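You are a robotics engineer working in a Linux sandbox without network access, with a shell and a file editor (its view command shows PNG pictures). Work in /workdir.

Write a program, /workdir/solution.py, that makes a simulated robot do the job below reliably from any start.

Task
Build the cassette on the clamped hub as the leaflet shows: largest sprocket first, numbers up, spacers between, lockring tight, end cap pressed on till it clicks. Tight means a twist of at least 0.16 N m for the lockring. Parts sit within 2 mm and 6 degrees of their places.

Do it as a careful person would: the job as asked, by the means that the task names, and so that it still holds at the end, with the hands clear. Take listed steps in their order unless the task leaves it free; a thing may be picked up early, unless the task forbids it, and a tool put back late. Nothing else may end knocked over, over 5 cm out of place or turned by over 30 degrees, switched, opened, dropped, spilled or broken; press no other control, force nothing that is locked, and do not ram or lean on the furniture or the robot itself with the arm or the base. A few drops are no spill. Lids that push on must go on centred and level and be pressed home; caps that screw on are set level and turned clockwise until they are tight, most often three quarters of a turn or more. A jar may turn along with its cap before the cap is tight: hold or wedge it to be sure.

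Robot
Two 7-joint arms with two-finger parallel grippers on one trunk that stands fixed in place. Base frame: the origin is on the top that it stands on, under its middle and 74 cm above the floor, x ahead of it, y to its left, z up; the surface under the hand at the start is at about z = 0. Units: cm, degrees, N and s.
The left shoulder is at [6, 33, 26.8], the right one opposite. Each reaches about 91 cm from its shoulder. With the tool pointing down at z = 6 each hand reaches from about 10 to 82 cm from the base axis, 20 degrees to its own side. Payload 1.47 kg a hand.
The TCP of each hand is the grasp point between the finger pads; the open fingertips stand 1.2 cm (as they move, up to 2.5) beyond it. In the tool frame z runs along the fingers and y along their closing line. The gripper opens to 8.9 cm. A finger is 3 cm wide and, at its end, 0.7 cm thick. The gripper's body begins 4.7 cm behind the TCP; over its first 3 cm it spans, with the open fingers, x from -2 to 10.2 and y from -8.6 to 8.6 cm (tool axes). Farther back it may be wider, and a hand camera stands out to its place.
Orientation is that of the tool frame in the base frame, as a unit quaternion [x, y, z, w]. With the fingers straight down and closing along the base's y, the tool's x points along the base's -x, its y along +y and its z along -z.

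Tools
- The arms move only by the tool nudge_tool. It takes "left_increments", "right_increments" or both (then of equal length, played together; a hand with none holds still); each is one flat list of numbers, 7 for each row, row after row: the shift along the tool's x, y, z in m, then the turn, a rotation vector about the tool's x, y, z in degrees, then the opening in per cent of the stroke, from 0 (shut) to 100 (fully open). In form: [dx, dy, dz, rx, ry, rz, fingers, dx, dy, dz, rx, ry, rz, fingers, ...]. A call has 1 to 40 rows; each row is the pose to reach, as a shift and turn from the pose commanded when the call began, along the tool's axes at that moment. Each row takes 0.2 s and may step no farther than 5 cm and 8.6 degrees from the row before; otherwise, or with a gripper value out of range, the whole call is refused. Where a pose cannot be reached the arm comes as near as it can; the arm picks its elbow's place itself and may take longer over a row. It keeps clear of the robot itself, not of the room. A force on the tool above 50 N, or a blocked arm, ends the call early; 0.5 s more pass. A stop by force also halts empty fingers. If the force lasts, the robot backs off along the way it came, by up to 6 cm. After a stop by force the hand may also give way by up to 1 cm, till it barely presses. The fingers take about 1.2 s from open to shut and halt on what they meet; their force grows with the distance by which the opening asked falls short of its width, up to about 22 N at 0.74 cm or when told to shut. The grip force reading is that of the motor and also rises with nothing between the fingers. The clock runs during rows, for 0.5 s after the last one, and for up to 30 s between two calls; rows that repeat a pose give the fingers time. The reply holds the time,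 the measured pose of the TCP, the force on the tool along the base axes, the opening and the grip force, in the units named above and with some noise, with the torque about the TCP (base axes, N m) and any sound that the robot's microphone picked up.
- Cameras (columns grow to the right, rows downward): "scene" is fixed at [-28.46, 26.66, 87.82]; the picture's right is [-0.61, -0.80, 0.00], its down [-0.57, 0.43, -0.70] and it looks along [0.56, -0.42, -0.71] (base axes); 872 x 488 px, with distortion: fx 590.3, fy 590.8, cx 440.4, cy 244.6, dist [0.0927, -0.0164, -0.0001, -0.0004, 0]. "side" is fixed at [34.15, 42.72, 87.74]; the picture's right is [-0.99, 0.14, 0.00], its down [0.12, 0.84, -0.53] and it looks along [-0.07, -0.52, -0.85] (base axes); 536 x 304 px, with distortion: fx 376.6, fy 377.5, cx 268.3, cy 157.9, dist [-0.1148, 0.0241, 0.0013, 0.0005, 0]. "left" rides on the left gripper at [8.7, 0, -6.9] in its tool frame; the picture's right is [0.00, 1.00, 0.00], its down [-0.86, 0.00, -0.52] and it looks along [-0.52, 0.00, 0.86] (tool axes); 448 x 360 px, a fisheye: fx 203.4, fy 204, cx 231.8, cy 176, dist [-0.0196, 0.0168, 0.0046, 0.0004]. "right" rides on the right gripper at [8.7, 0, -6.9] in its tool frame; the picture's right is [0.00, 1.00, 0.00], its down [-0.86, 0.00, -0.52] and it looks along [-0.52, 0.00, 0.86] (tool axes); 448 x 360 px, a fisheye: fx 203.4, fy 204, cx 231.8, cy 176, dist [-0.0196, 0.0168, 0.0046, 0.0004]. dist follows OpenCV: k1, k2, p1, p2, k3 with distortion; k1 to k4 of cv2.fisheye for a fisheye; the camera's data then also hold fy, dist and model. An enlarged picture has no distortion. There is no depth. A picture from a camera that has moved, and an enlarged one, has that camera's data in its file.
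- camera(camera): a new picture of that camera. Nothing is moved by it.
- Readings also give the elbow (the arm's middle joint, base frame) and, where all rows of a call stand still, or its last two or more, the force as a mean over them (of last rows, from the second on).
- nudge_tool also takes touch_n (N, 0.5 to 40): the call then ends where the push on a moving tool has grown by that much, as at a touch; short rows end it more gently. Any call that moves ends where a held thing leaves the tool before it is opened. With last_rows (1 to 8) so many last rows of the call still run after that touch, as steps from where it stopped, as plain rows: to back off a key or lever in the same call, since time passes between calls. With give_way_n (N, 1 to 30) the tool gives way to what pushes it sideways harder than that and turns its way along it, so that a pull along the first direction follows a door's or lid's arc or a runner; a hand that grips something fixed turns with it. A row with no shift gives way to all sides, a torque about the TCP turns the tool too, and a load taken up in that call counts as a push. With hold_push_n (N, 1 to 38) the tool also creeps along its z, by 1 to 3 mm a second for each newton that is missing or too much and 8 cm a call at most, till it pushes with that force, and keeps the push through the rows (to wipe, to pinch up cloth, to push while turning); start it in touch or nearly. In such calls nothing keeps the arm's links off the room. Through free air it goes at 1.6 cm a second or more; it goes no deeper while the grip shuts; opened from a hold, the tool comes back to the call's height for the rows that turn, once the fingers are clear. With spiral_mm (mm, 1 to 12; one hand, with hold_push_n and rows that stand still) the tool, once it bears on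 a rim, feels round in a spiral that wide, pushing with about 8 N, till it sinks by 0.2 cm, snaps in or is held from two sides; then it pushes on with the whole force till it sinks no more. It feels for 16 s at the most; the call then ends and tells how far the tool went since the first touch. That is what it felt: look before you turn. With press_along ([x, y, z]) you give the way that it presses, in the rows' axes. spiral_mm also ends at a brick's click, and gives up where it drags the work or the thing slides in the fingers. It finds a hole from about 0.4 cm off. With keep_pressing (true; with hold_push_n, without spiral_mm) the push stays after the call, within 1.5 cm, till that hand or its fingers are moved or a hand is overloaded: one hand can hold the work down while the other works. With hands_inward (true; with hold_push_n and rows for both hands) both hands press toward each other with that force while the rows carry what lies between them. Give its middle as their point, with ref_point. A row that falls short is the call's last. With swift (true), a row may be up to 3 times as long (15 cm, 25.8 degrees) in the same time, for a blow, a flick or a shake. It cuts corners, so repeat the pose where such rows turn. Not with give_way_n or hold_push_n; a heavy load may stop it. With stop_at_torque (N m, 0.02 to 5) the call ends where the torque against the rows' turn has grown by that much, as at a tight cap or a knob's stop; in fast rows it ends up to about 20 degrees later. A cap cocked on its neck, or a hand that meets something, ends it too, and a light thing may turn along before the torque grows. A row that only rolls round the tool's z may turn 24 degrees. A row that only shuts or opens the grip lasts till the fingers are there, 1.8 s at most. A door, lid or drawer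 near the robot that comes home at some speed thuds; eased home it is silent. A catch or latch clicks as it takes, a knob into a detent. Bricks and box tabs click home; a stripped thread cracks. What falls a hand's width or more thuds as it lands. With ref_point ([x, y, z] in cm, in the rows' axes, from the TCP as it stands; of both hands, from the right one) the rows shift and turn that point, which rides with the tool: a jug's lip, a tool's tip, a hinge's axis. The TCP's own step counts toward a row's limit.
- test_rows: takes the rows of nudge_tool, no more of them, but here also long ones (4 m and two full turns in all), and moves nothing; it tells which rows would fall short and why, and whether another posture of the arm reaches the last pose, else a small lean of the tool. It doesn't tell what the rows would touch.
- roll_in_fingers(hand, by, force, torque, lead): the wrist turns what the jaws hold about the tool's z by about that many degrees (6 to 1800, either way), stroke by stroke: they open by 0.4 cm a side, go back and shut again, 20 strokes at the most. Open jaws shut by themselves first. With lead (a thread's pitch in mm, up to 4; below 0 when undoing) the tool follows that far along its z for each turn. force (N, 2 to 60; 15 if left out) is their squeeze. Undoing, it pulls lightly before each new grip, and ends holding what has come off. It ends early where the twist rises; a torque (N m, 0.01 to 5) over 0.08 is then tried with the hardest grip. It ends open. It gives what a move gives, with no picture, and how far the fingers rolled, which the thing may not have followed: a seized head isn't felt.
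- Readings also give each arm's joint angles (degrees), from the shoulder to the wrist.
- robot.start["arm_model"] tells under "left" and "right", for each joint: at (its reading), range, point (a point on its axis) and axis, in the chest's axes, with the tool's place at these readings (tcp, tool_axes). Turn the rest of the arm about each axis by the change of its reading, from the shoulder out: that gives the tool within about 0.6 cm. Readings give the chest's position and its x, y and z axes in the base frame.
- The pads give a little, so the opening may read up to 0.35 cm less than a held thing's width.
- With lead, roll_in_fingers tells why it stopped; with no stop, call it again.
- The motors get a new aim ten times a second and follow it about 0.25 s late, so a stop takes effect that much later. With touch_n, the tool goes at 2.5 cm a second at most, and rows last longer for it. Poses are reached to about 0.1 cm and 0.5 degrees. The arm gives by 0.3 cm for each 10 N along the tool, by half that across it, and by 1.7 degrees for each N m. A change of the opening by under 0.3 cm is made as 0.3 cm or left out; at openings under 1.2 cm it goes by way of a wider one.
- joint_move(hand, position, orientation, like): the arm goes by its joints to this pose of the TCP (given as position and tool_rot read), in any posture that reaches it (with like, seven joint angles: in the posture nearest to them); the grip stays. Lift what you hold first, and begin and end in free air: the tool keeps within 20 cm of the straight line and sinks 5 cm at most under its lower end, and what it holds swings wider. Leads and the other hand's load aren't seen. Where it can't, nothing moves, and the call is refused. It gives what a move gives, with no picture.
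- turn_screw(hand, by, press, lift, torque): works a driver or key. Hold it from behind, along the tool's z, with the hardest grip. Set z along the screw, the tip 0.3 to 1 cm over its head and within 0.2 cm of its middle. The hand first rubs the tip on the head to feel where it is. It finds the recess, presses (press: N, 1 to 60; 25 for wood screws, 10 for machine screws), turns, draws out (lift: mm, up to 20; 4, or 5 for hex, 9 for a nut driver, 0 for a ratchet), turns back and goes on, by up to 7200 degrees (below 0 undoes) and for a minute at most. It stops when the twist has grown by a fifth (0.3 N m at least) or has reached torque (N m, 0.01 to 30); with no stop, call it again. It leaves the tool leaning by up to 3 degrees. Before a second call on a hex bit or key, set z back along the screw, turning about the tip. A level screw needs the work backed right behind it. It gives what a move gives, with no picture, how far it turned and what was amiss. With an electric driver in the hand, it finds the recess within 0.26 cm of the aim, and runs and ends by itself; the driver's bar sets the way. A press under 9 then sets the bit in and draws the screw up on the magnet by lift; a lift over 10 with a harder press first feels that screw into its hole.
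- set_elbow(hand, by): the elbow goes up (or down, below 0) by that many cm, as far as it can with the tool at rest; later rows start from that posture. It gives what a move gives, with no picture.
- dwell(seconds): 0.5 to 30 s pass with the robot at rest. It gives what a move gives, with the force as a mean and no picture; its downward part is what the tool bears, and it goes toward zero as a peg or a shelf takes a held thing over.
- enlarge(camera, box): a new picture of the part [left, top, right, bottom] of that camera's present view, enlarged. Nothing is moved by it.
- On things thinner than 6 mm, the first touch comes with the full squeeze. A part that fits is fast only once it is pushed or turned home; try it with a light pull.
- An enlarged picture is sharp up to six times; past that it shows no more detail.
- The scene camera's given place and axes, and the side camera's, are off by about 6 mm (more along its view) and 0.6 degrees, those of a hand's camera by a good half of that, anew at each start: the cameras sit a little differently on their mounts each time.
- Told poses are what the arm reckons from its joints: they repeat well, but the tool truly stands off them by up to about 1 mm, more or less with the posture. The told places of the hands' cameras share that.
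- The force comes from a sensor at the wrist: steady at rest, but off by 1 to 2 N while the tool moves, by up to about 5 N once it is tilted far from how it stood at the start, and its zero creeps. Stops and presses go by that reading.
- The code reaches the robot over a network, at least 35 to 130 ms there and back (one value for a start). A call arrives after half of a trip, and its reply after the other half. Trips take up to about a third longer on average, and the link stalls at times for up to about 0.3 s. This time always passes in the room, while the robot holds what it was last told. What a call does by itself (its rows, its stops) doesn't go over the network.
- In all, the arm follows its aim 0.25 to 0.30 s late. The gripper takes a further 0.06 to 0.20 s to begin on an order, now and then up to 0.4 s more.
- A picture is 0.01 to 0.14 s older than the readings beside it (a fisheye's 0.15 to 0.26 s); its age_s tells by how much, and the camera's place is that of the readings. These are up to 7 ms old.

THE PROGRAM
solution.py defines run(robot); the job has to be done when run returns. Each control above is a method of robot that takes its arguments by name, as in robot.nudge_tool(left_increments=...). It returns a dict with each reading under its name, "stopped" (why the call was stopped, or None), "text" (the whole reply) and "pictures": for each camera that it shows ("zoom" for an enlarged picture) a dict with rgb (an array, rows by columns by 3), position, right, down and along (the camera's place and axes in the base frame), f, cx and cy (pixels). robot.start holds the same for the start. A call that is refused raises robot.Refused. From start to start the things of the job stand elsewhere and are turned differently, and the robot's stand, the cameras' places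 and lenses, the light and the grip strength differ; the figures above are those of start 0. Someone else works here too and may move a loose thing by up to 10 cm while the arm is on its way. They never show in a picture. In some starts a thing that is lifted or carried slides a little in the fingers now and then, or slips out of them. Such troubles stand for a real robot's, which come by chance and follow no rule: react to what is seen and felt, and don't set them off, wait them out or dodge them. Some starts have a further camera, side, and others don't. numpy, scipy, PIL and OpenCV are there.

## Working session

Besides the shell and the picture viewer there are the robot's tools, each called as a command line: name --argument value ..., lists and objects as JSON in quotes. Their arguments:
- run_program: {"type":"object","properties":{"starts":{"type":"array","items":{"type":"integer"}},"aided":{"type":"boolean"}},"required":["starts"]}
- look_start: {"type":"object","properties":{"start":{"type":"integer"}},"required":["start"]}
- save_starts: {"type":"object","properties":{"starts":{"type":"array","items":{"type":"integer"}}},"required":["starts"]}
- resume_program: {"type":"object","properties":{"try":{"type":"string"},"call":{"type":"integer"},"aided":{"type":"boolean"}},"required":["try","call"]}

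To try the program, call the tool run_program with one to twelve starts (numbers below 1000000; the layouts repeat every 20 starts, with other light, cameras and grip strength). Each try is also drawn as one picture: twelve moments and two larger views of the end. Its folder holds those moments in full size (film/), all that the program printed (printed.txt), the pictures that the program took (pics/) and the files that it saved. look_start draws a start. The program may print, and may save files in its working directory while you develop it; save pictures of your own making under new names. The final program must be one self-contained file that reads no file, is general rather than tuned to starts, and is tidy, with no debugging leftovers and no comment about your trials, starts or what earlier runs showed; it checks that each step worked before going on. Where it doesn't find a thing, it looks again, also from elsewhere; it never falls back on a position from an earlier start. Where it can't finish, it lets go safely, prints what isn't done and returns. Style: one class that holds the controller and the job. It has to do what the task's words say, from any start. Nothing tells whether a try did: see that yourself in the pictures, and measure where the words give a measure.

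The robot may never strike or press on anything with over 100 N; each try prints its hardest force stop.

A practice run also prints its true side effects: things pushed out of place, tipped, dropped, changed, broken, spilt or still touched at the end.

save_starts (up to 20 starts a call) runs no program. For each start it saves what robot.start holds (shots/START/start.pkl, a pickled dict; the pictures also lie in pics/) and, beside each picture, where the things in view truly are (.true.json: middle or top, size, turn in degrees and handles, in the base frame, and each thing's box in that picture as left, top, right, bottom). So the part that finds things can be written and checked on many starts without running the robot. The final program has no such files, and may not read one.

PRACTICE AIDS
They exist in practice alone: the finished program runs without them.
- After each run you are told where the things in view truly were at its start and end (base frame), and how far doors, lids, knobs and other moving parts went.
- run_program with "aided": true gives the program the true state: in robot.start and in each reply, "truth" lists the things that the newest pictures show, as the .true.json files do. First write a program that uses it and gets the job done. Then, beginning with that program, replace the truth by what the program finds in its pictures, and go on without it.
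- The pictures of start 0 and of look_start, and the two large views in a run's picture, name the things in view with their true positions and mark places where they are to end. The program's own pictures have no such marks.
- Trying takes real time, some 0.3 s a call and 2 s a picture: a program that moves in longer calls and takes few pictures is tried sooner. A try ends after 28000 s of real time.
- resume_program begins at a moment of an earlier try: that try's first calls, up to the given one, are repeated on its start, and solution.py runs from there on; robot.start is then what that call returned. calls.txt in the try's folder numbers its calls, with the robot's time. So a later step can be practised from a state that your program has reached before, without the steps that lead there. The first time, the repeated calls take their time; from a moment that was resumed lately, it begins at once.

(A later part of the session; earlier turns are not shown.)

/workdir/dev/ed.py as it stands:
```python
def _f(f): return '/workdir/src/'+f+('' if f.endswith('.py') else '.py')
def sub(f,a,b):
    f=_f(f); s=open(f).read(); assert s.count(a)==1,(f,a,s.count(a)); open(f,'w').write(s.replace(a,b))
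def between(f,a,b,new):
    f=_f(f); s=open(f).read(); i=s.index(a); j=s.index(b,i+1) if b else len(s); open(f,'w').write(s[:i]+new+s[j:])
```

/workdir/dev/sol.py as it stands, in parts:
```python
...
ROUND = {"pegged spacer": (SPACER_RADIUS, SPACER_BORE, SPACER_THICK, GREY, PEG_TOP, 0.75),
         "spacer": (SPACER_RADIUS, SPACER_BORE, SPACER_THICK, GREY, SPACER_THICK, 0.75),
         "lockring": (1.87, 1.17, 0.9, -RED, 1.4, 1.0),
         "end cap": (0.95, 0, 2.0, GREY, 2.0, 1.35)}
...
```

run_program --starts '[244,246,247,249,251,254]' --aided true

```text
start 244: the program crashed; ended at 526 s after 371 calls; force stops 0; side effects: none; picture: runs/045_start244/film.png
truly, at the start (base frame, cm): spoke guard middle [47.5, -8.3, 7.7], turned -91.0 degrees; shiny thirty-two-tooth sprocket middle [45.1, 41.0, 7.3], turned -90.0 degrees; sprocket spacer middle [25.8, 27.0, 2.7], turned -84.0 degrees; shiny twenty-eight-tooth sprocket middle [42.6, -8.2, 6.5], turned -91.0 degrees; sprocket spacer middle [23.6, 5.1, 2.7], turned -86.0 degrees; shiny twenty-five-tooth sprocket middle [35.5, 41.0, 5.9], turned -90.0 degrees; sprocket spacer middle [32.2, 27.7, 2.7], turned -84.0 degrees; shiny twenty-two-tooth sprocket middle [40.2, 41.0, 5.3], turned -90.0 degrees; sprocket spacer middle [30.0, 5.6, 2.7], turned -86.0 degrees; shiny twenty-tooth sprocket middle [33.0, -8.1, 4.9], turned -91.0 degrees; sprocket spacer middle [38.5, 28.4, 2.7], turned -84.0 degrees; shiny eighteen-tooth sprocket middle [30.6, 41.0, 4.5], turned -90.0 degrees; sprocket spacer middle [36.4, 6.0, 2.7], turned -86.0 degrees; shiny sixteen-tooth sprocket middle [37.7, -8.1, 4.1], turned -91.0 degrees; sprocket spacer middle [44.9, 29.0, 2.7], turned -84.0 degrees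; shiny fourteen-tooth sprocket middle [25.8, 41.0, 3.7], turned -90.0 degrees
truly, at the end (base frame, cm): spoke guard middle [35.8, 16.0, 10.4], turned -171.0 degrees; shiny thirty-two-tooth sprocket middle [35.8, 16.0, 10.9], turned 110.0 degrees; sprocket spacer middle [25.8, 27.1, 2.7], turned -84.0 degrees; shiny twenty-eight-tooth sprocket middle [42.6, -8.2, 6.5], turned -91.0 degrees; sprocket spacer middle [23.6, 5.1, 2.7], turned -86.0 degrees; shiny twenty-five-tooth sprocket middle [35.3, 41.2, 5.9], turned -90.0 degrees; sprocket spacer middle [32.1, 27.7, 2.7], turned -88.0 degrees; shiny twenty-two-tooth sprocket middle [39.9, 41.2, 5.3], turned -90.0 degrees; sprocket spacer middle [30.0, 5.6, 2.7], turned -86.0 degrees; shiny twenty-tooth sprocket middle [33.0, -8.1, 4.9], turned -91.0 degrees; sprocket spacer middle [38.6, 28.4, 2.7], turned -87.0 degrees; shiny eighteen-tooth sprocket middle [30.4, 41.2, 4.5], turned -90.0 degrees; sprocket spacer middle [36.4, 6.0, 2.7], turned -86.0 degrees; shiny sixteen-tooth sprocket middle [37.7, -8.1, 4.1], turned -91.0 degrees; sprocket spacer middle [44.9, 28.6, 2.6], turned -93.0 degrees; shiny fourteen-tooth sprocket middle [25.7, 41.2, 3.7], turned -90.0 degrees
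spoke guard: dropped
spoke guard: the plate is not in its slot
spoke guard: the plate is not in its slot
32-tooth sprocket: dropped
Traceback (most recent call last):
  File "solution.py", line 1819, in run
    ok=c.persist(name,step); c.checkpoint(20-n)
  File "solution.py", line 1747, in persist
    step()
    ~~~~^^
  File "solution.py", line 1633, in fit_spacer
    hand, offset, held = self.take_spacer()
                         ~~~~~~~~~~~~~~~~^^
  File "solution.py", line 1626, in take_spacer
    taken = self.take_round("spacer", [stray[0]], stray[1]) if stray else self.take_round("pegged spacer", known)
                                                                          ~~~~~~~~~~~~~~~^^^^^^^^^^^^^^^^^^^^^^^^
  File "solution.py", line 1532, in take_round
    for leans in ([0], [0, 15, -15, 25, -25, 35, -35, 45, -45])[askew:]:
                 ~~~~~~~~~~~~~~~~~~~~~~~~~~~~~~~~~~~~~~~~~~~~~~^^^^^^^^
TypeError: slice indices must be integers or None or have an __index__ method

start 246: the program crashed; ended at 302 s after 221 calls; force stops 0; side effects: none; picture: runs/045_start246/film.png
truly, at the start (base frame, cm): spoke guard middle [42.9, -8.4, 7.7], turned -90.0 degrees; shiny thirty-two-tooth sprocket middle [44.2, 39.5, 7.3], turned -93.0 degrees; sprocket spacer middle [24.9, 27.9, 2.7], turned -95.0 degrees; shiny twenty-eight-tooth sprocket middle [38.0, -8.4, 6.5], turned -90.0 degrees; sprocket spacer middle [23.1, 6.3, 2.7], turned -92.0 degrees; shiny twenty-five-tooth sprocket middle [34.5, 40.1, 5.9], turned -93.0 degrees; sprocket spacer middle [31.2, 27.3, 2.7], turned -95.0 degrees; shiny twenty-two-tooth sprocket middle [39.3, 39.8, 5.3], turned -93.0 degrees; sprocket spacer middle [29.5, 6.1, 2.7], turned -92.0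 degrees; shiny twenty-tooth sprocket middle [28.4, -8.4, 4.9], turned -90.0 degrees; sprocket spacer middle [37.6, 26.7, 2.7], turned -95.0 degrees; shiny eighteen-tooth sprocket middle [29.7, 40.4, 4.5], turned -93.0 degrees; sprocket spacer middle [35.9, 5.9, 2.7], turned -92.0 degrees; shiny sixteen-tooth sprocket middle [33.1, -8.4, 4.1], turned -90.0 degrees; sprocket spacer middle [44.0, 26.1, 2.7], turned -95.0 degrees; shiny fourteen-tooth sprocket middle [24.9, 40.7, 3.7], turned -93.0 degrees
truly, at the end (base frame, cm): spoke guard middle [35.8, 16.0, 10.4], turned 114.0 degrees; shiny thirty-two-tooth sprocket middle [35.8, 16.0, 10.9], turned -50.0 degrees; sprocket spacer middle [24.9, 27.9, 2.7], turned -95.0 degrees; shiny twenty-eight-tooth sprocket middle [38.0, -8.4, 6.5], turned -90.0 degrees; sprocket spacer middle [23.1, 6.3, 2.7], turned -92.0 degrees; shiny twenty-five-tooth sprocket middle [34.3, 39.9, 5.9], turned -93.0 degrees; sprocket spacer middle [31.2, 27.3, 2.7], turned -95.0 degrees; shiny twenty-two-tooth sprocket middle [39.0, 39.8, 5.3], turned -93.0 degrees; sprocket spacer middle [29.5, 6.1, 2.7], turned -92.0 degrees; shiny twenty-tooth sprocket middle [28.4, -8.4, 4.9], turned -90.0 degrees; sprocket spacer middle [37.6, 26.7, 2.7], turned -95.0 degrees; shiny eighteen-tooth sprocket middle [29.5, 40.2, 4.5], turned -93.0 degrees; sprocket spacer middle [35.9, 5.9, 2.7], turned -92.0 degrees; shiny sixteen-tooth sprocket middle [33.1, -8.4, 4.1], turned -90.0 degrees; sprocket spacer middle [44.0, 26.1, 2.7], turned -95.0 degrees; shiny fourteen-tooth sprocket middle [24.7, 40.9, 3.7], turned -93.0 degrees
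spoke guard: dropped
32-tooth sprocket: dropped
Traceback (most recent call last):
  File "solution.py", line 1819, in run
    ok=c.persist(name,step); c.checkpoint(20-n)
  File "solution.py", line 1747, in persist
    step()
    ~~~~^^
  File "solution.py", line 1633, in fit_spacer
    hand, offset, held = self.take_spacer()
                         ~~~~~~~~~~~~~~~~^^
  File "solution.py", line 1626, in take_spacer
    taken = self.take_round("spacer", [stray[0]], stray[1]) if stray else self.take_round("pegged spacer", known)
                                                                          ~~~~~~~~~~~~~~~^^^^^^^^^^^^^^^^^^^^^^^^
  File "solution.py", line 1532, in take_round
    for leans in ([0], [0, 15, -15, 25, -25, 35, -35, 45, -45])[askew:]:
                 ~~~~~~~~~~~~~~~~~~~~~~~~~~~~~~~~~~~~~~~~~~~~~~^^^^^^^^
TypeError: slice indices must be integers or None or have an __index__ method

start 247: the program crashed; ended at 452 s after 315 calls; force stops 0; side effects: none; picture: runs/045_start247/film.png
truly, at the start (base frame, cm): spoke guard middle [41.8, -8.0, 7.7], turned -93.0 degrees; shiny thirty-two-tooth sprocket middle [42.8, 39.6, 7.3], turned -91.0 degrees; sprocket spacer middle [25.7, 28.8, 2.7], turned -90.0 degrees; shiny twenty-eight-tooth sprocket middle [37.0, -7.7, 6.5], turned -93.0 degrees; sprocket spacer middle [23.2, 5.9, 2.7], turned -90.0 degrees; shiny twenty-five-tooth sprocket middle [33.1, 39.9, 5.9], turned -91.0 degrees; sprocket spacer middle [32.1, 28.8, 2.7], turned -90.0 degrees; shiny twenty-two-tooth sprocket middle [37.9, 39.8, 5.3], turned -91.0 degrees; sprocket spacer middle [29.6, 6.0, 2.7], turned -90.0 degrees; shiny twenty-tooth sprocket middle [27.3, -7.3, 4.9], turned -93.0 degrees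; sprocket spacer middle [38.5, 28.8, 2.7], turned -90.0 degrees; shiny eighteen-tooth sprocket middle [28.3, 40.0, 4.5], turned -91.0 degrees; sprocket spacer middle [36.0, 6.0, 2.7], turned -90.0 degrees; shiny sixteen-tooth sprocket middle [32.1, -7.5, 4.1], turned -93.0 degrees; sprocket spacer middle [44.9, 28.8, 2.7], turned -90.0 degrees; shiny fourteen-tooth sprocket middle [23.5, 40.1, 3.7], turned -91.0 degrees
truly, at the end (base frame, cm): spoke guard middle [35.8, 16.0, 10.4], turned 107.0 degrees; shiny thirty-two-tooth sprocket middle [35.8, 16.0, 10.9], turned -130.0 degrees; sprocket spacer middle [25.7, 28.8, 2.7], turned -90.0 degrees; shiny twenty-eight-tooth sprocket middle [36.6, -7.7, 6.5], turned -93.0 degrees; sprocket spacer middle [23.2, 5.9, 2.7], turned -90.0 degrees; shiny twenty-five-tooth sprocket middle [33.1, 39.9, 5.9], turned -91.0 degrees; sprocket spacer middle [32.1, 28.8, 2.7], turned -90.0 degrees; shiny twenty-two-tooth sprocket middle [37.9, 39.8, 5.3], turned -91.0 degrees; sprocket spacer middle [29.6, 6.0, 2.7], turned -90.0 degrees; shiny twenty-tooth sprocket middle [27.3, -7.5, 4.9], turned -93.0 degrees; sprocket spacer middle [38.5, 28.8, 2.7], turned -90.0 degrees; shiny eighteen-tooth sprocket middle [28.3, 40.0, 4.5], turned -91.0 degrees; sprocket spacer middle [36.0, 6.0, 2.7], turned -90.0 degrees; shiny sixteen-tooth sprocket middle [32.1, -7.7, 4.1], turned -93.0 degrees; sprocket spacer middle [44.9, 28.8, 2.7], turned -90.0 degrees; shiny fourteen-tooth sprocket middle [23.5, 40.1, 3.7], turned -91.0 degrees
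spoke guard: dropped
spoke guard: the left hand has lost its part
spoke guard: the left hand has lost its part
spoke guard: the right hand has lost its part
32-tooth sprocket: dropped
Traceback (most recent call last):
  File "solution.py", line 1819, in run
    ok=c.persist(name,step); c.checkpoint(20-n)
  File "solution.py", line 1747, in persist
    step()
    ~~~~^^
  File "solution.py", line 1633, in fit_spacer
    hand, offset, held = self.take_spacer()
                         ~~~~~~~~~~~~~~~~^^
  File "solution.py", line 1626, in take_spacer
    taken = self.take_round("spacer", [stray[0]], stray[1]) if stray else self.take_round("pegged spacer", known)
                                                                          ~~~~~~~~~~~~~~~^^^^^^^^^^^^^^^^^^^^^^^^
  File "solution.py", line 1532, in take_round
    for leans in ([0], [0, 15, -15, 25, -25, 35, -35, 45, -45])[askew:]:
                 ~~~~~~~~~~~~~~~~~~~~~~~~~~~~~~~~~~~~~~~~~~~~~~^^^^^^^^
TypeError: slice indices must be integers or None or have an __index__ method

start 249: the program crashed; ended at 288 s after 216 calls; force stops 0; side effects: none; picture: runs/045_start249/film.png
truly, at the start (base frame, cm): spoke guard middle [41.2, -13.6, 7.7], turned -91.0 degrees; shiny thirty-two-tooth sprocket middle [43.1, 35.3, 7.3], turned -92.0 degrees; sprocket spacer middle [15.2, 25.5, 2.7], turned -91.0 degrees; shiny twenty-eight-tooth sprocket middle [36.3, -13.5, 6.5], turned -91.0 degrees; sprocket spacer middle [20.1, -1.4, 2.7], turned -92.0 degrees; shiny twenty-five-tooth sprocket middle [33.5, 35.6, 5.9], turned -92.0 degrees; sprocket spacer middle [21.6, 25.3, 2.7], turned -91.0 degrees; shiny twenty-two-tooth sprocket middle [38.3, 35.4, 5.3], turned -92.0 degrees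; sprocket spacer middle [26.5, -1.6, 2.7], turned -92.0 degrees; shiny twenty-tooth sprocket middle [26.7, -13.2, 4.9], turned -91.0 degrees; sprocket spacer middle [28.0, 25.2, 2.7], turned -91.0 degrees; shiny eighteen-tooth sprocket middle [28.6, 35.7, 4.5], turned -92.0 degrees; sprocket spacer middle [32.9, -1.9, 2.7], turned -92.0 degrees; shiny sixteen-tooth sprocket middle [31.4, -13.3, 4.1], turned -91.0 degrees; sprocket spacer middle [34.4, 25.0, 2.7], turned -91.0 degrees; shiny fourteen-tooth sprocket middle [23.8, 35.9, 3.7], turned -92.0 degrees
truly, at the end (base frame, cm): spoke guard middle [30.8, 11.0, 10.4], turned 13.0 degrees; shiny thirty-two-tooth sprocket middle [30.8, 11.0, 10.9], turned -90.0 degrees; sprocket spacer middle [15.2, 25.5, 2.7], turned -91.0 degrees; shiny twenty-eight-tooth sprocket middle [36.0, -13.5, 6.5], turned -91.0 degrees; sprocket spacer middle [20.1, -1.4, 2.7], turned -92.0 degrees; shiny twenty-five-tooth sprocket middle [33.2, 35.7, 5.9], turned -92.0 degrees; sprocket spacer middle [21.6, 25.3, 2.7], turned -91.0 degrees; shiny twenty-two-tooth sprocket middle [37.9, 35.6, 5.3], turned -92.0 degrees; sprocket spacer middle [26.5, -1.6, 2.7], turned -92.0 degrees; shiny twenty-tooth sprocket middle [26.7, -13.2, 4.9], turned -91.0 degrees; sprocket spacer middle [28.0, 25.2, 2.7], turned -91.0 degrees; shiny eighteen-tooth sprocket middle [28.4, 35.7, 4.5], turned -92.0 degrees; sprocket spacer middle [32.9, -1.9, 2.7], turned -92.0 degrees; shiny sixteen-tooth sprocket middle [31.4, -13.3, 4.1], turned -91.0 degrees; sprocket spacer middle [34.4, 25.0, 2.7], turned -91.0 degrees; shiny fourteen-tooth sprocket middle [23.6, 35.7, 3.7], turned -92.0 degrees
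spoke guard: dropped
32-tooth sprocket: dropped
Traceback (most recent call last):
  File "solution.py", line 1819, in run
    ok=c.persist(name,step); c.checkpoint(20-n)
  File "solution.py", line 1747, in persist
    step()
    ~~~~^^
  File "solution.py", line 1633, in fit_spacer
    hand, offset, held = self.take_spacer()
                         ~~~~~~~~~~~~~~~~^^
  File "solution.py", line 1626, in take_spacer
    taken = self.take_round("spacer", [stray[0]], stray[1]) if stray else self.take_round("pegged spacer", known)
                                                                          ~~~~~~~~~~~~~~~^^^^^^^^^^^^^^^^^^^^^^^^
  File "solution.py", line 1532, in take_round
    for leans in ([0], [0, 15, -15, 25, -25, 35, -35, 45, -45])[askew:]:
                 ~~~~~~~~~~~~~~~~~~~~~~~~~~~~~~~~~~~~~~~~~~~~~~^^^^^^^^
TypeError: slice indices must be integers or None or have an __index__ method

start 251: the program ran to its end; ended at 286 s after 173 calls; force stops 0; side effects: none; picture: runs/045_start251/film.png
truly, at the start (base frame, cm): spoke guard middle [49.8, -19.9, 7.7], turned -93.0 degrees; shiny thirty-two-tooth sprocket middle [45.1, 30.0, 7.3], turned -87.0 degrees; sprocket spacer middle [26.6, 17.6, 2.7], turned -92.0 degrees; shiny twenty-eight-tooth sprocket middle [45.0, -19.7, 6.5], turned -93.0 degrees; sprocket spacer middle [26.8, -5.6, 2.7], turned -88.0 degrees; shiny twenty-five-tooth sprocket middle [35.5, 29.5, 5.9], turned -87.0 degrees; sprocket spacer middle [33.0, 17.5, 2.7], turned -92.0 degrees; shiny twenty-two-tooth sprocket middle [40.3, 29.7, 5.3], turned -87.0 degrees; sprocket spacer middle [33.2, -5.4, 2.7], turned -88.0 degrees; shiny twenty-tooth sprocket middle [35.3, -19.1, 4.9], turned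 -93.0 degrees; sprocket spacer middle [39.4, 17.3, 2.7], turned -92.0 degrees; shiny eighteen-tooth sprocket middle [30.6, 29.2, 4.5], turned -87.0 degrees; sprocket spacer middle [39.6, -5.2, 2.7], turned -88.0 degrees; shiny sixteen-tooth sprocket middle [40.1, -19.4, 4.1], turned -93.0 degrees; sprocket spacer middle [45.8, 17.1, 2.7], turned -92.0 degrees; shiny fourteen-tooth sprocket middle [25.8, 29.0, 3.7], turned -87.0 degrees
truly, at the end (base frame, cm): spoke guard middle [54.7, -19.7, 1.6], turned -89.0 degrees; shiny thirty-two-tooth sprocket middle [45.1, 30.0, 7.3], turned -87.0 degrees; sprocket spacer middle [26.6, 17.6, 2.7], turned -92.0 degrees; shiny twenty-eight-tooth sprocket middle [44.6, -19.6, 6.5], turned -93.0 degrees; sprocket spacer middle [26.8, -5.6, 2.7], turned -88.0 degrees; shiny twenty-five-tooth sprocket middle [35.5, 29.5, 5.9], turned -87.0 degrees; sprocket spacer middle [33.0, 17.5, 2.7], turned -92.0 degrees; shiny twenty-two-tooth sprocket middle [40.3, 29.7, 5.3], turned -87.0 degrees; sprocket spacer middle [33.2, -5.4, 2.7], turned -88.0 degrees; shiny twenty-tooth sprocket middle [35.3, -19.1, 4.9], turned -93.0 degrees; sprocket spacer middle [39.4, 17.3, 2.7], turned -92.0 degrees; shiny eighteen-tooth sprocket middle [30.6, 29.2, 4.5], turned -87.0 degrees; sprocket spacer middle [39.6, -5.2, 2.7], turned -88.0 degrees; shiny sixteen-tooth sprocket middle [40.1, -19.4, 4.1], turned -93.0 degrees; sprocket spacer middle [45.8, 17.1, 2.7], turned -92.0 degrees; shiny fourteen-tooth sprocket middle [25.8, 29.0, 3.7], turned -87.0 degrees
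spoke guard: dropped
spoke guard: neither arm can get to its work
spoke guard: neither arm can get to its work
spoke guard: neither arm can get to its work
spoke guard: neither arm can get to its work
spoke guard: neither arm can get to its work
END spoke guard False

start 254: the program crashed; ended at 310 s after 230 calls; force stops 0; side effects: none; picture: runs/045_start254/film.png
truly, at the start (base frame, cm): spoke guard middle [48.0, -8.2, 7.7], turned -90.0 degrees; shiny thirty-two-tooth sprocket middle [42.4, 40.8, 7.3], turned -85.0 degrees; sprocket spacer middle [18.8, 26.2, 2.7], turned -84.0 degrees; shiny twenty-eight-tooth sprocket middle [43.1, -8.2, 6.5], turned -90.0 degrees; sprocket spacer middle [22.9, 5.6, 2.7], turned -97.0 degrees; shiny twenty-five-tooth sprocket middle [32.8, 39.8, 5.9], turned -85.0 degrees; sprocket spacer middle [25.2, 26.9, 2.7], turned -84.0 degrees; shiny twenty-two-tooth sprocket middle [37.5, 40.3, 5.3], turned -85.0 degrees; sprocket spacer middle [29.2, 4.8, 2.7], turned -97.0 degrees; shiny twenty-tooth sprocket middle [33.5, -8.2, 4.9], turned -90.0 degrees; sprocket spacer middle [31.5, 27.6, 2.7], turned -84.0 degrees; shiny eighteen-tooth sprocket middle [27.9, 39.4, 4.5], turned -85.0 degrees; sprocket spacer middle [35.6, 4.0, 2.7], turned -97.0 degrees; shiny sixteen-tooth sprocket middle [38.2, -8.2, 4.1], turned -90.0 degrees; sprocket spacer middle [37.9, 28.3, 2.7], turned -84.0 degrees; shiny fourteen-tooth sprocket middle [23.1, 38.9, 3.7], turned -85.0 degrees
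truly, at the end (base frame, cm): spoke guard middle [35.8, 16.0, 10.4], turned 48.0 degrees; shiny thirty-two-tooth sprocket middle [35.8, 16.0, 10.9], turned 150.0 degrees; sprocket spacer middle [18.8, 26.2, 2.7], turned -84.0 degrees; shiny twenty-eight-tooth sprocket middle [38.5, -7.5, 6.5], turned -83.0 degrees; sprocket spacer middle [22.9, 5.6, 2.7], turned -97.0 degrees; shiny twenty-five-tooth sprocket middle [32.5, 40.0, 5.9], turned -85.0 degrees; sprocket spacer middle [25.2, 26.9, 2.7], turned -84.0 degrees; shiny twenty-two-tooth sprocket middle [37.2, 40.3, 5.3], turned -85.0 degrees; sprocket spacer middle [29.2, 4.8, 2.7], turned -97.0 degrees; shiny twenty-tooth sprocket middle [29.0, -8.3, 4.9], turned -83.0 degrees; sprocket spacer middle [31.5, 27.6, 2.7], turned -84.0 degrees; shiny eighteen-tooth sprocket middle [27.8, 39.5, 4.5], turned -85.0 degrees; sprocket spacer middle [35.6, 4.0, 2.7], turned -97.0 degrees; shiny sixteen-tooth sprocket middle [33.9, -8.0, 4.1], turned -83.0 degrees; sprocket spacer middle [37.9, 28.3, 2.7], turned -84.0 degrees; shiny fourteen-tooth sprocket middle [23.0, 38.8, 3.7], turned -85.0 degrees
spoke guard: dropped
32-tooth sprocket: dropped
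Traceback (most recent call last):
  File "solution.py", line 1819, in run
    ok=c.persist(name,step); c.checkpoint(20-n)
  File "solution.py", line 1747, in persist
    step()
    ~~~~^^
  File "solution.py", line 1633, in fit_spacer
    hand, offset, held = self.take_spacer()
                         ~~~~~~~~~~~~~~~~^^
  File "solution.py", line 1626, in take_spacer
    taken = self.take_round("spacer", [stray[0]], stray[1]) if stray else self.take_round("pegged spacer", known)
                                                                          ~~~~~~~~~~~~~~~^^^^^^^^^^^^^^^^^^^^^^^^
  File "solution.py", line 1532, in take_round
    for leans in ([0], [0, 15, -15, 25, -25, 35, -35, 45, -45])[askew:]:
                 ~~~~~~~~~~~~~~~~~~~~~~~~~~~~~~~~~~~~~~~~~~~~~~^^^^^^^^
TypeError: slice indices must be integers or None or have an __index__ method
```

```bash
cd /workdir; cd dev; python3 -c "
from ed import *
sub('pa_ring.py','radius, askew = ROUND[name][0], part[2, 2] < 0.99','radius, askew = ROUND[name][0], bool(part[2, 2] < 0.99)')"; cd ..; for s in 244 247 251 254; do echo == $s; grep -E "TROUBLE|ODD|stray|lying|number|LOST|TRUTH|standing|send.*9999" runs/045_start$s/log.txt | cut -c1-170; done
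```

```text
== 244
[63] standing 0 [47.46, -8.28, 7.82] [-0.22, -0.22, 0.13] [0.01, 0.55, 0.1] [-0.1, -0.11, 0.0] 0.48
[82] TROUBLE spoke guard dropped
[82] ODD spoke guard[42.3,24.5,2.3]t15  spacer[38.6,28.4,2.8]t4  spacer[44.9,28.6,2.6]t27
[94] stray 0 [55.65, 9.54, 6.46] 60.08 0.19
[115] stray 0 [55.73, 8.35, 6.05] 62.14 0.16
[167] standing 0 [49.72, -7.97, 7.75] [2.17, 0.16, 0.05] [0.01, 0.41, 0.09] [4.38, 23.39, 109.5] 0.17
[167] TROUBLE spoke guard the plate is not in its slot
[167] ODD spoke guard[42.3,24.5,2.3]t15  spacer[38.6,28.4,2.8]t4  spacer[44.9,28.6,2.6]t27
[182] stray 0 [55.83, 8.54, 6.6] 59.49 0.25
[199] stray 0 [55.6, 8.47, 6.05] 62.88 0.17
[247] standing 0 [47.34, -9.41, 7.67] [-0.25, -1.36, -0.03] [-0.04, -0.01, -2.04] [2.21, 23.81, 109.36] 0.15
[247] TROUBLE spoke guard the plate is not in its slot
[247] ODD spoke guard[42.3,24.5,2.3]t15  spacer[38.6,28.4,2.8]t4  spacer[44.9,28.6,2.6]t27
[262] stray 0 [55.84, 8.43, 6.96] 59.99 0.22
[280] stray 0 [55.14, 6.35, 5.87] 62.02 0.17
[297] stray 0 [55.51, 8.51, 6.41] 61.98 0.17
[315] stray 0 [42.33, 24.68, 2.43] 13.36 0.92
[338] lying 0 left (np.float64(427.5), -1, 25) [42.44, 24.59, 2.34] 15.15 0.65 True 0.0 2.52
[402] TRUTH step spoke guard:10.4
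[406] standing 1 [45.19, 41.22, 7.23] [-0.03, -0.15, -0.06] [0.01, -0.04, 0.15] [-0.15, 0.19, 0.01] 0.76
[421] TROUBLE 32-tooth sprocket dropped
[421] ODD thirty-two-to[46.9,41.0,2.2]t162  spacer[44.9,28.6,2.6]t28
[423] send {'left': 0, 'right': 9999}
[432] stray 1 [46.91, 41.31, 2.11] 18.1 0.75
[432] send {'left': 0, 'right': 9999}
[447] number 1 [-0.009999999776482582, -0.009999999776482582, -0.07999999821186066, -0.11999999731779099, -0.05999999865889549, -0.029999999329447746, -0.0299999993294477
[447] send {'left': 58, 'right': 9999}
[456] lying 1 left (np.float64(298.125), 1, 40) [46.9, 41.3, 2.16] 18.38 0.71 False 0.0 8.62
[526] TRUTH step spoke guard:10.4 thirty-two:10.9
== 247
[74] standing 0 [41.92, -8.08, 7.86] [-0.06, -0.09, 0.16] [-0.01, -0.03, -0.21] [-0.54, -57.33, 57.78] 0.52
[89] TROUBLE spoke guard dropped
[89] ODD spoke guard[43.9,-8.3,2.3]t1
[101] stray 0 [44.08, -8.31, 2.43] 2.36 0.94
[126] lying 0 left (np.float64(322.5), -1, 15) [44.09, -8.32, 2.4] 0.76 0.7 True 0.0 3.21
[132] LOST left [47.57, -5.36, 5.64] 3.2 stopped in row 3 (left hand): the held thing left the tool; the commanded pose is now the measured one 
[132] TROUBLE spoke guard the left hand has lost its part
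[132] ODD spoke guard[43.8,-8.5,2.3]t2
[148] stray 0 [44.03, -8.53, 2.55] 1.47 0.94
[171] lying 0 left (np.float64(142.5), -1, 15) [44.04, -8.56, 2.35] 2.02 0.73 True 0.0 2.68
[177] LOST left [47.56, -5.64, 5.53] 3.71 stopped in row 3 (left hand): the held thing left the tool; the commanded pose is now the measured one 
[177] TROUBLE spoke guard the left hand has lost its part
[177] ODD spoke guard[43.8,-8.8,2.3]t3
[195] stray 0 [44.07, -8.86, 2.52] 2.55 0.94
[223] lying 0 right (np.float64(112.5), -1, 15) [44.02, -8.85, 2.48] 3.14 0.68 True 0.0 2.53
[227] LOST right [47.69, -5.93, 4.68] 2.91 stopped in row 1 (right hand): the held thing left the tool; the commanded pose is now the measured one 
[227] TROUBLE spoke guard the right hand has lost its part
[227] ODD spoke guard[44.0,-8.2,2.1]t12
[242] stray 0 [44.18, -8.15, 2.24] 13.42 0.94
[270] lying 0 right (np.float64(337.5), -1, 25) [44.14, -8.15, 2.36] 11.53 0.69 True 0.0 3.97
[337] TRUTH step spoke guard:10.4
[345] standing 1 [42.88, 39.72, 7.23] [-0.13, -0.18, -0.07] [0.0, -0.04, 0.03] [-0.03, -0.06, 0.0] 0.8
[360] TROUBLE 32-tooth sprocket dropped
[360] ODD thirty-two-to[50.4,40.4,1.2]t10
[362] send {'left': 0, 'right': 9999}
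[371] stray 1 [50.64, 40.43, 1.27] 9.74 0.77
[371] send {'left': 0, 'right': 9999}
[385] number 1 [-0.10000000149011612, -0.05999999865889549, -0.029999999329447746, -0.009999999776482582, 0.1599999964237213, -0.019999999552965164, -0.03999999910593033,
[385] send {'left': 75, 'right': 9999}
[392] lying 1 left (np.float64(320.625), -1, 25) [50.57, 40.43, 1.24] 9.97 0.71 True 0.0 5.78
[452] TRUTH step spoke guard:10.4 thirty-two:10.9
== 251
[66] standing 0 [49.96, -20.05, 7.79] [0.26, 0.05, 0.1] [-0.0, -0.11, 0.16] [-0.16, 0.1, 0.01] 0.61
[83] TROUBLE spoke guard dropped
[83] ODD spoke guard[54.7,-19.7,1.6]t168
[98] stray 0 [54.68, -19.94, 1.85] 11.94 0.94
[114] send {'left': 9999, 'right': 9999}
[127] TROUBLE spoke guard neither arm can get to its work
[127] ODD spoke guard[54.7,-19.7,1.6]t168
[141] stray 0 [54.78, -19.87, 1.9] 14.18 0.91
[155] send {'left': 9999, 'right': 9999}
[166] TROUBLE spoke guard neither arm can get to its work
[166] ODD spoke guard[54.7,-19.7,1.6]t168
[180] stray 0 [54.75, -19.97, 1.98] 14.4 0.91
[196] send {'left': 9999, 'right': 9999}
[208] TROUBLE spoke guard neither arm can get to its work
[208] ODD spoke guard[54.7,-19.7,1.6]t168
[221] stray 0 [54.64, -19.99, 1.78] 11.04 0.94
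[235] send {'left': 9999, 'right': 9999}
[245] TROUBLE spoke guard neither arm can get to its work
[245] ODD spoke guard[54.7,-19.7,1.6]t168
[259] stray 0 [54.78, -19.95, 1.9] 14.56 0.91
[273] send {'left': 9999, 'right': 9999}
[284] TROUBLE spoke guard neither arm can get to its work
[284] ODD spoke guard[54.7,-19.7,1.6]t168
[284] TRUTH step 
== 254
[72] standing 0 [47.95, -8.2, 7.74] [-0.12, 0.02, 0.04] [0.01, -0.61, 0.32] [-0.33, 0.28, 0.01] 0.63
[87] TROUBLE spoke guard dropped
[87] ODD spoke guard[49.5,-7.5,5.3]t25
[101] stray 0 [49.48, -7.57, 5.2] 23.86 0.85
[129] lying 0 left (np.float64(262.5), -1, 25) [49.58, -7.44, 5.43] 24.53 0.49 True 0.0 1.76
[190] TRUTH step spoke guard:10.4
[194] standing 1 [42.57, 40.88, 7.31] [0.01, 0.21, 0.01] [-0.01, 0.09, -0.14] [0.14, -0.03, -0.0] 0.66
[209] TROUBLE 32-tooth sprocket dropped
[209] ODD thirty-two-to[38.5,41.4,7.8]t124
[211] send {'left': 0, 'right': 9999}
[220] stray 1 [38.65, 41.48, 7.75] 55.96 0.53
[220] send {'left': 0, 'right': 9999}
[233] number 1 [-0.009999999776482582, -0.009999999776482582, -0.019999999552965164, -0.009999999776482582, -0.0, -0.019999999552965164, -0.009999999776482582, -0.0, -0.0
[233] send {'left': 20, 'right': 9999}
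[240] lying 1 left (np.float64(208.125), 1, 40) [38.71, 41.5, 7.73] 56.15 0.6 False 7.73 13.74
[310] TRUTH step spoke guard:10.4 thirty-two:10.9
```

```bash
cd /workdir && cat mk.sh && wc -l src/*.py && cat src/p0_head.py src/p0b_parts.py src/p1_util.py
```

```text
#!/bin/bash
cd /workdir; cat src/p*.py > dev/sol.py; cat dev/sol.py "$@" > solution.py; python3 -m py_compile solution.py
    46 src/p0_head.py
    23 src/p0b_parts.py
    66 src/p1_util.py
    79 src/p1b_shapes.py
    46 src/p2_init.py
   151 src/p3_arm.py
   209 src/p4_move.py
    75 src/p5_pic.py
    99 src/p6_fit.py
   160 src/p7_find.py
   105 src/p8_survey.py
   101 src/p8b_astray.py
   350 src/p9_plate.py
   212 src/pa_ring.py
    72 src/pb_job.py
  1794 total
"""Builds a nine-speed cassette on a clamped hub.

Sprockets are pinched by their faces and fed onto the splines from the side while the other hand's camera watches
from above. Spacers, lockring and end cap are taken by their rims and lined up with the carrying hand's own camera.
Lengths are in cm and angles in degrees; a pose is a pair (position, rotation matrix) in the base frame.
"""
from contextlib import suppress
from functools import partial
from itertools import islice

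import cv2
import numpy as np
from scipy.optimize import least_squares, linear_sum_assignment
from scipy.spatial.distance import cdist
from scipy.spatial.transform import Rotation

HANDS = ("left", "right")
OTHER = {"left": "right", "right": "left"}
UP, LEVEL, ORIGIN = np.array([0.0, 0.0, 1.0]), np.eye(3), np.zeros(3)
STROKE, NO_LOAD = 8.9, np.zeros((0, 4))

# The right arm with all joints at zero, from the foot of its column; the left arm is its mirror image.
FOOT = np.array([6.0, -33.0, 0.0])
JOINT_POINTS = [(0, 0, 26.8), (0, 0, 26.8), (0, 0, 56.1), (5.25, 0, 56.1), (-2.5, 0, 90.35), (-2.5, 0, 90.35),
                (-10.1, 0, 100.05)]
JOINT_AXES = [(0, 0, 1), (0, 1, 0)] * 3 + [(0, 0, 1)]
JOINT_RANGE = np.array([(-175, 175), (-116, 118), (-175, 175), (-3, 181), (-175, 175), (-95, 178), (-175, 175)], float)
ZERO_TCP = (-10.1, 0, 115.03)
ZERO_TOOL = np.diag([-1.0, -1.0, 1.0])
REST = np.array([-35, -40, 0, 115, 0, 105, 0], float)
CAMERA_PLACE = np.array([8.7, 0.0, -6.9])
CAMERA_AXES = np.array([[0, 1, 0], [-0.8555, 0, -0.5178], [-0.5178, 0, 0.8555]]).T

# Balls that wrap the robot: (link, x, y, z, radius) for an arm, (x, y, z, radius) for a gripper and the mast.
ARM_BALLS = np.array([
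    (1, 0, 0, 21, 5.3), (1, 0, -1, 27, 5.8),
    (2, 0, 8.5, 26.8, 5.6), (2, 0, 9, 33, 5.2), (2, 0, 6, 39.5, 5.2), (2, 0, 0.5, 42.5, 5.2), (3, 0, 0, 49, 4.9),
    (3, 5.25, 0.5, 56.1, 5.2), (4, 5.25, -8, 56.1, 5), (4, 1, -8.5, 61.5, 4.8), (4, -2.5, -6, 67, 4.8),
    (4, -2.5, -0.5, 69, 4.8), (5, -2.5, 0, 75, 4.4), (5, -2.5, -2, 81, 4.4), (5, -2.5, -7, 84.5, 4.2),
    (5, -2.5, -7, 90.35, 4.4), (6, -2.5, 0.5, 90.35, 4.5), (6, -10.1, 0, 89, 4.5), (6, -10.1, 0, 95, 4.3)])
GRIPPER_BALLS = np.array([(0, 0, -15.5, 4.3), (0, 0, -11.5, 4.4), (0, 2.2, -7.6, 3.3), (0, -2.2, -7.6, 3.3),
                          (9.1, 0, -8.2, 2.1), (5.5, 0, -10.5, 1.2), (-4.2, 0, -10, 2.7)])
COLUMNS = [(np.array([6.0, y, 8.5]), UP, 6.4, 8.5) for y in (33, -33)]
MAST_BALLS = np.array([(0, 0, 2, 4.8), (3.5, 0, 8.5, 3.2), (-1, 0, 8.5, 3.4), (-8, 0, 8.5, 3.4), (-18, 0, 74, 5),
                       (-19, 0, 82, 7), (-15, 0, 90, 9)] + [(1.24 - 0.26 * z, 0, z, 2.8) for z in range(13, 70, 4)])

# The plates in their order: teeth (0 for the spoke guard) and outer radius.
PLATES = [(0, 7.1)] + [(n, 0.635 / np.sin(np.pi / n) + 0.22) for n in (32, 28, 25, 22, 20, 18, 16, 14, 12)]
PLATE_THICK, SPLINE_PITCH, FIRST_SMALL = 0.18, 40, 6
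FEED_BEARINGS, FEED_DEPTH, TWISTS = range(50, 101, 10), 13.8, (0, 0, 1.5, -1.5, 3, -3)
RACK_HALF, RACK_TOP, SLOT_FLOOR, SLOT_PITCH = (11.55, 5.65), 2.0, 0.6, 4.83
SPACER_RADIUS, SPACER_BORE, SPACER_THICK, PEG_RADIUS, PEG_TOP = 2.07, 1.8, 0.255, 1.72, 2.85
FLANGE_RADIUS, FLANGE_TOP, SHOULDER_TOP, BODY_TOP, AXLE_TOP = 3.1, 10.3, 10.8, 14.6, 16.2

# Mixes of the logarithms of red, green and blue.
GREY = np.array([1, 1, 1], np.float32) / 3
BLUE = np.array([-1, 0, 1], np.float32)
RED = np.array([1, -0.5, -0.5], np.float32)
EITHER = np.array([GREY, BLUE])

# The round parts: outer radius, radius of the hole that shows, height of the wall that shows, the mix of colours in
# which they look dark, the height of their top where they are kept, and how far under it the fingertips go.
ROUND = {"pegged spacer": (SPACER_RADIUS, SPACER_BORE, SPACER_THICK, GREY, PEG_TOP, 0.75),
         "spacer": (SPACER_RADIUS, SPACER_BORE, SPACER_THICK, GREY, SPACER_THICK, 0.75),
         "lockring": (1.87, 1.17, 0.9, -RED, 1.4, 1.0),
         "end cap": (0.95, 0, 2.0, GREY, 2.0, 1.35)}
SPACER_BIAS = np.array([0.02, 0.03, 0])
LOCKRING_SET, LOCKRING_TIGHT, CAP_HOME = 15.9, 15.3, 16.7


def unit(v):
    return np.asarray(v, float) / np.linalg.norm(v, axis=-1, keepdims=True)


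def heading(angle):
    """Level unit vectors at these angles from the base's x axis."""
    a = np.radians(angle)
    return np.stack([np.cos(a), np.sin(a), 0 * a], -1)


def turn(axis, angle):
    return Rotation.from_rotvec(np.asarray(axis, float) * angle, degrees=True).as_matrix()


def tool_frame(along, closing):
    """The tool's axes for fingers that point this way and close along that line."""
    return np.column_stack([np.cross(closing, along), closing, along])


def upright(bearing):
    """The tool's axes with the fingers straight down and the camera toward this bearing."""
    return tool_frame(-UP, np.cross(heading(bearing), UP))


def bearing_of(v):
    return np.degrees(np.arctan2(v[1], v[0]))


def wrap(angle, period):
    return (angle + period / 2) % period - period / 2


def finger_reach(width):
    """How far the fingertips stand beyond the TCP at this opening."""
    return np.sqrt(30.25 - (width / 2 - 0.89) ** 2) - 2.99


def share_of(found):
    return found[-1]


def level(xy, z):
    return np.array([xy[0], xy[1], z], float)


def drum_gap(centres, radii, drums):
    """The least gap between each set of balls and cylinders given as (middle, axis, radius, half height)."""
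    gap = np.full(len(centres), np.inf)
    for middle, axis, radius, half in drums:
        along = (centres - middle) @ axis
        across = np.sqrt(np.maximum(((centres - middle) ** 2).sum(2) - along ** 2, 0))
        away = np.hypot(np.maximum(np.abs(along) - half, 0), np.maximum(across - radius, 0))
        gap = np.minimum(gap, (away - radii).min(1))
    return gap


def seat(k):
    """The height of a plate's middle on the hub."""
    return SHOULDER_TOP + (k - 1) * (PLATE_THICK + SPACER_THICK) + PLATE_THICK / 2 if k else FLANGE_TOP + 0.125



def rim_width(k):
    """A sprocket's width between two flat fingers that each bear on two teeth."""
    return 2 * PLATES[k][1] * np.cos(np.pi / PLATES[k][0])
```

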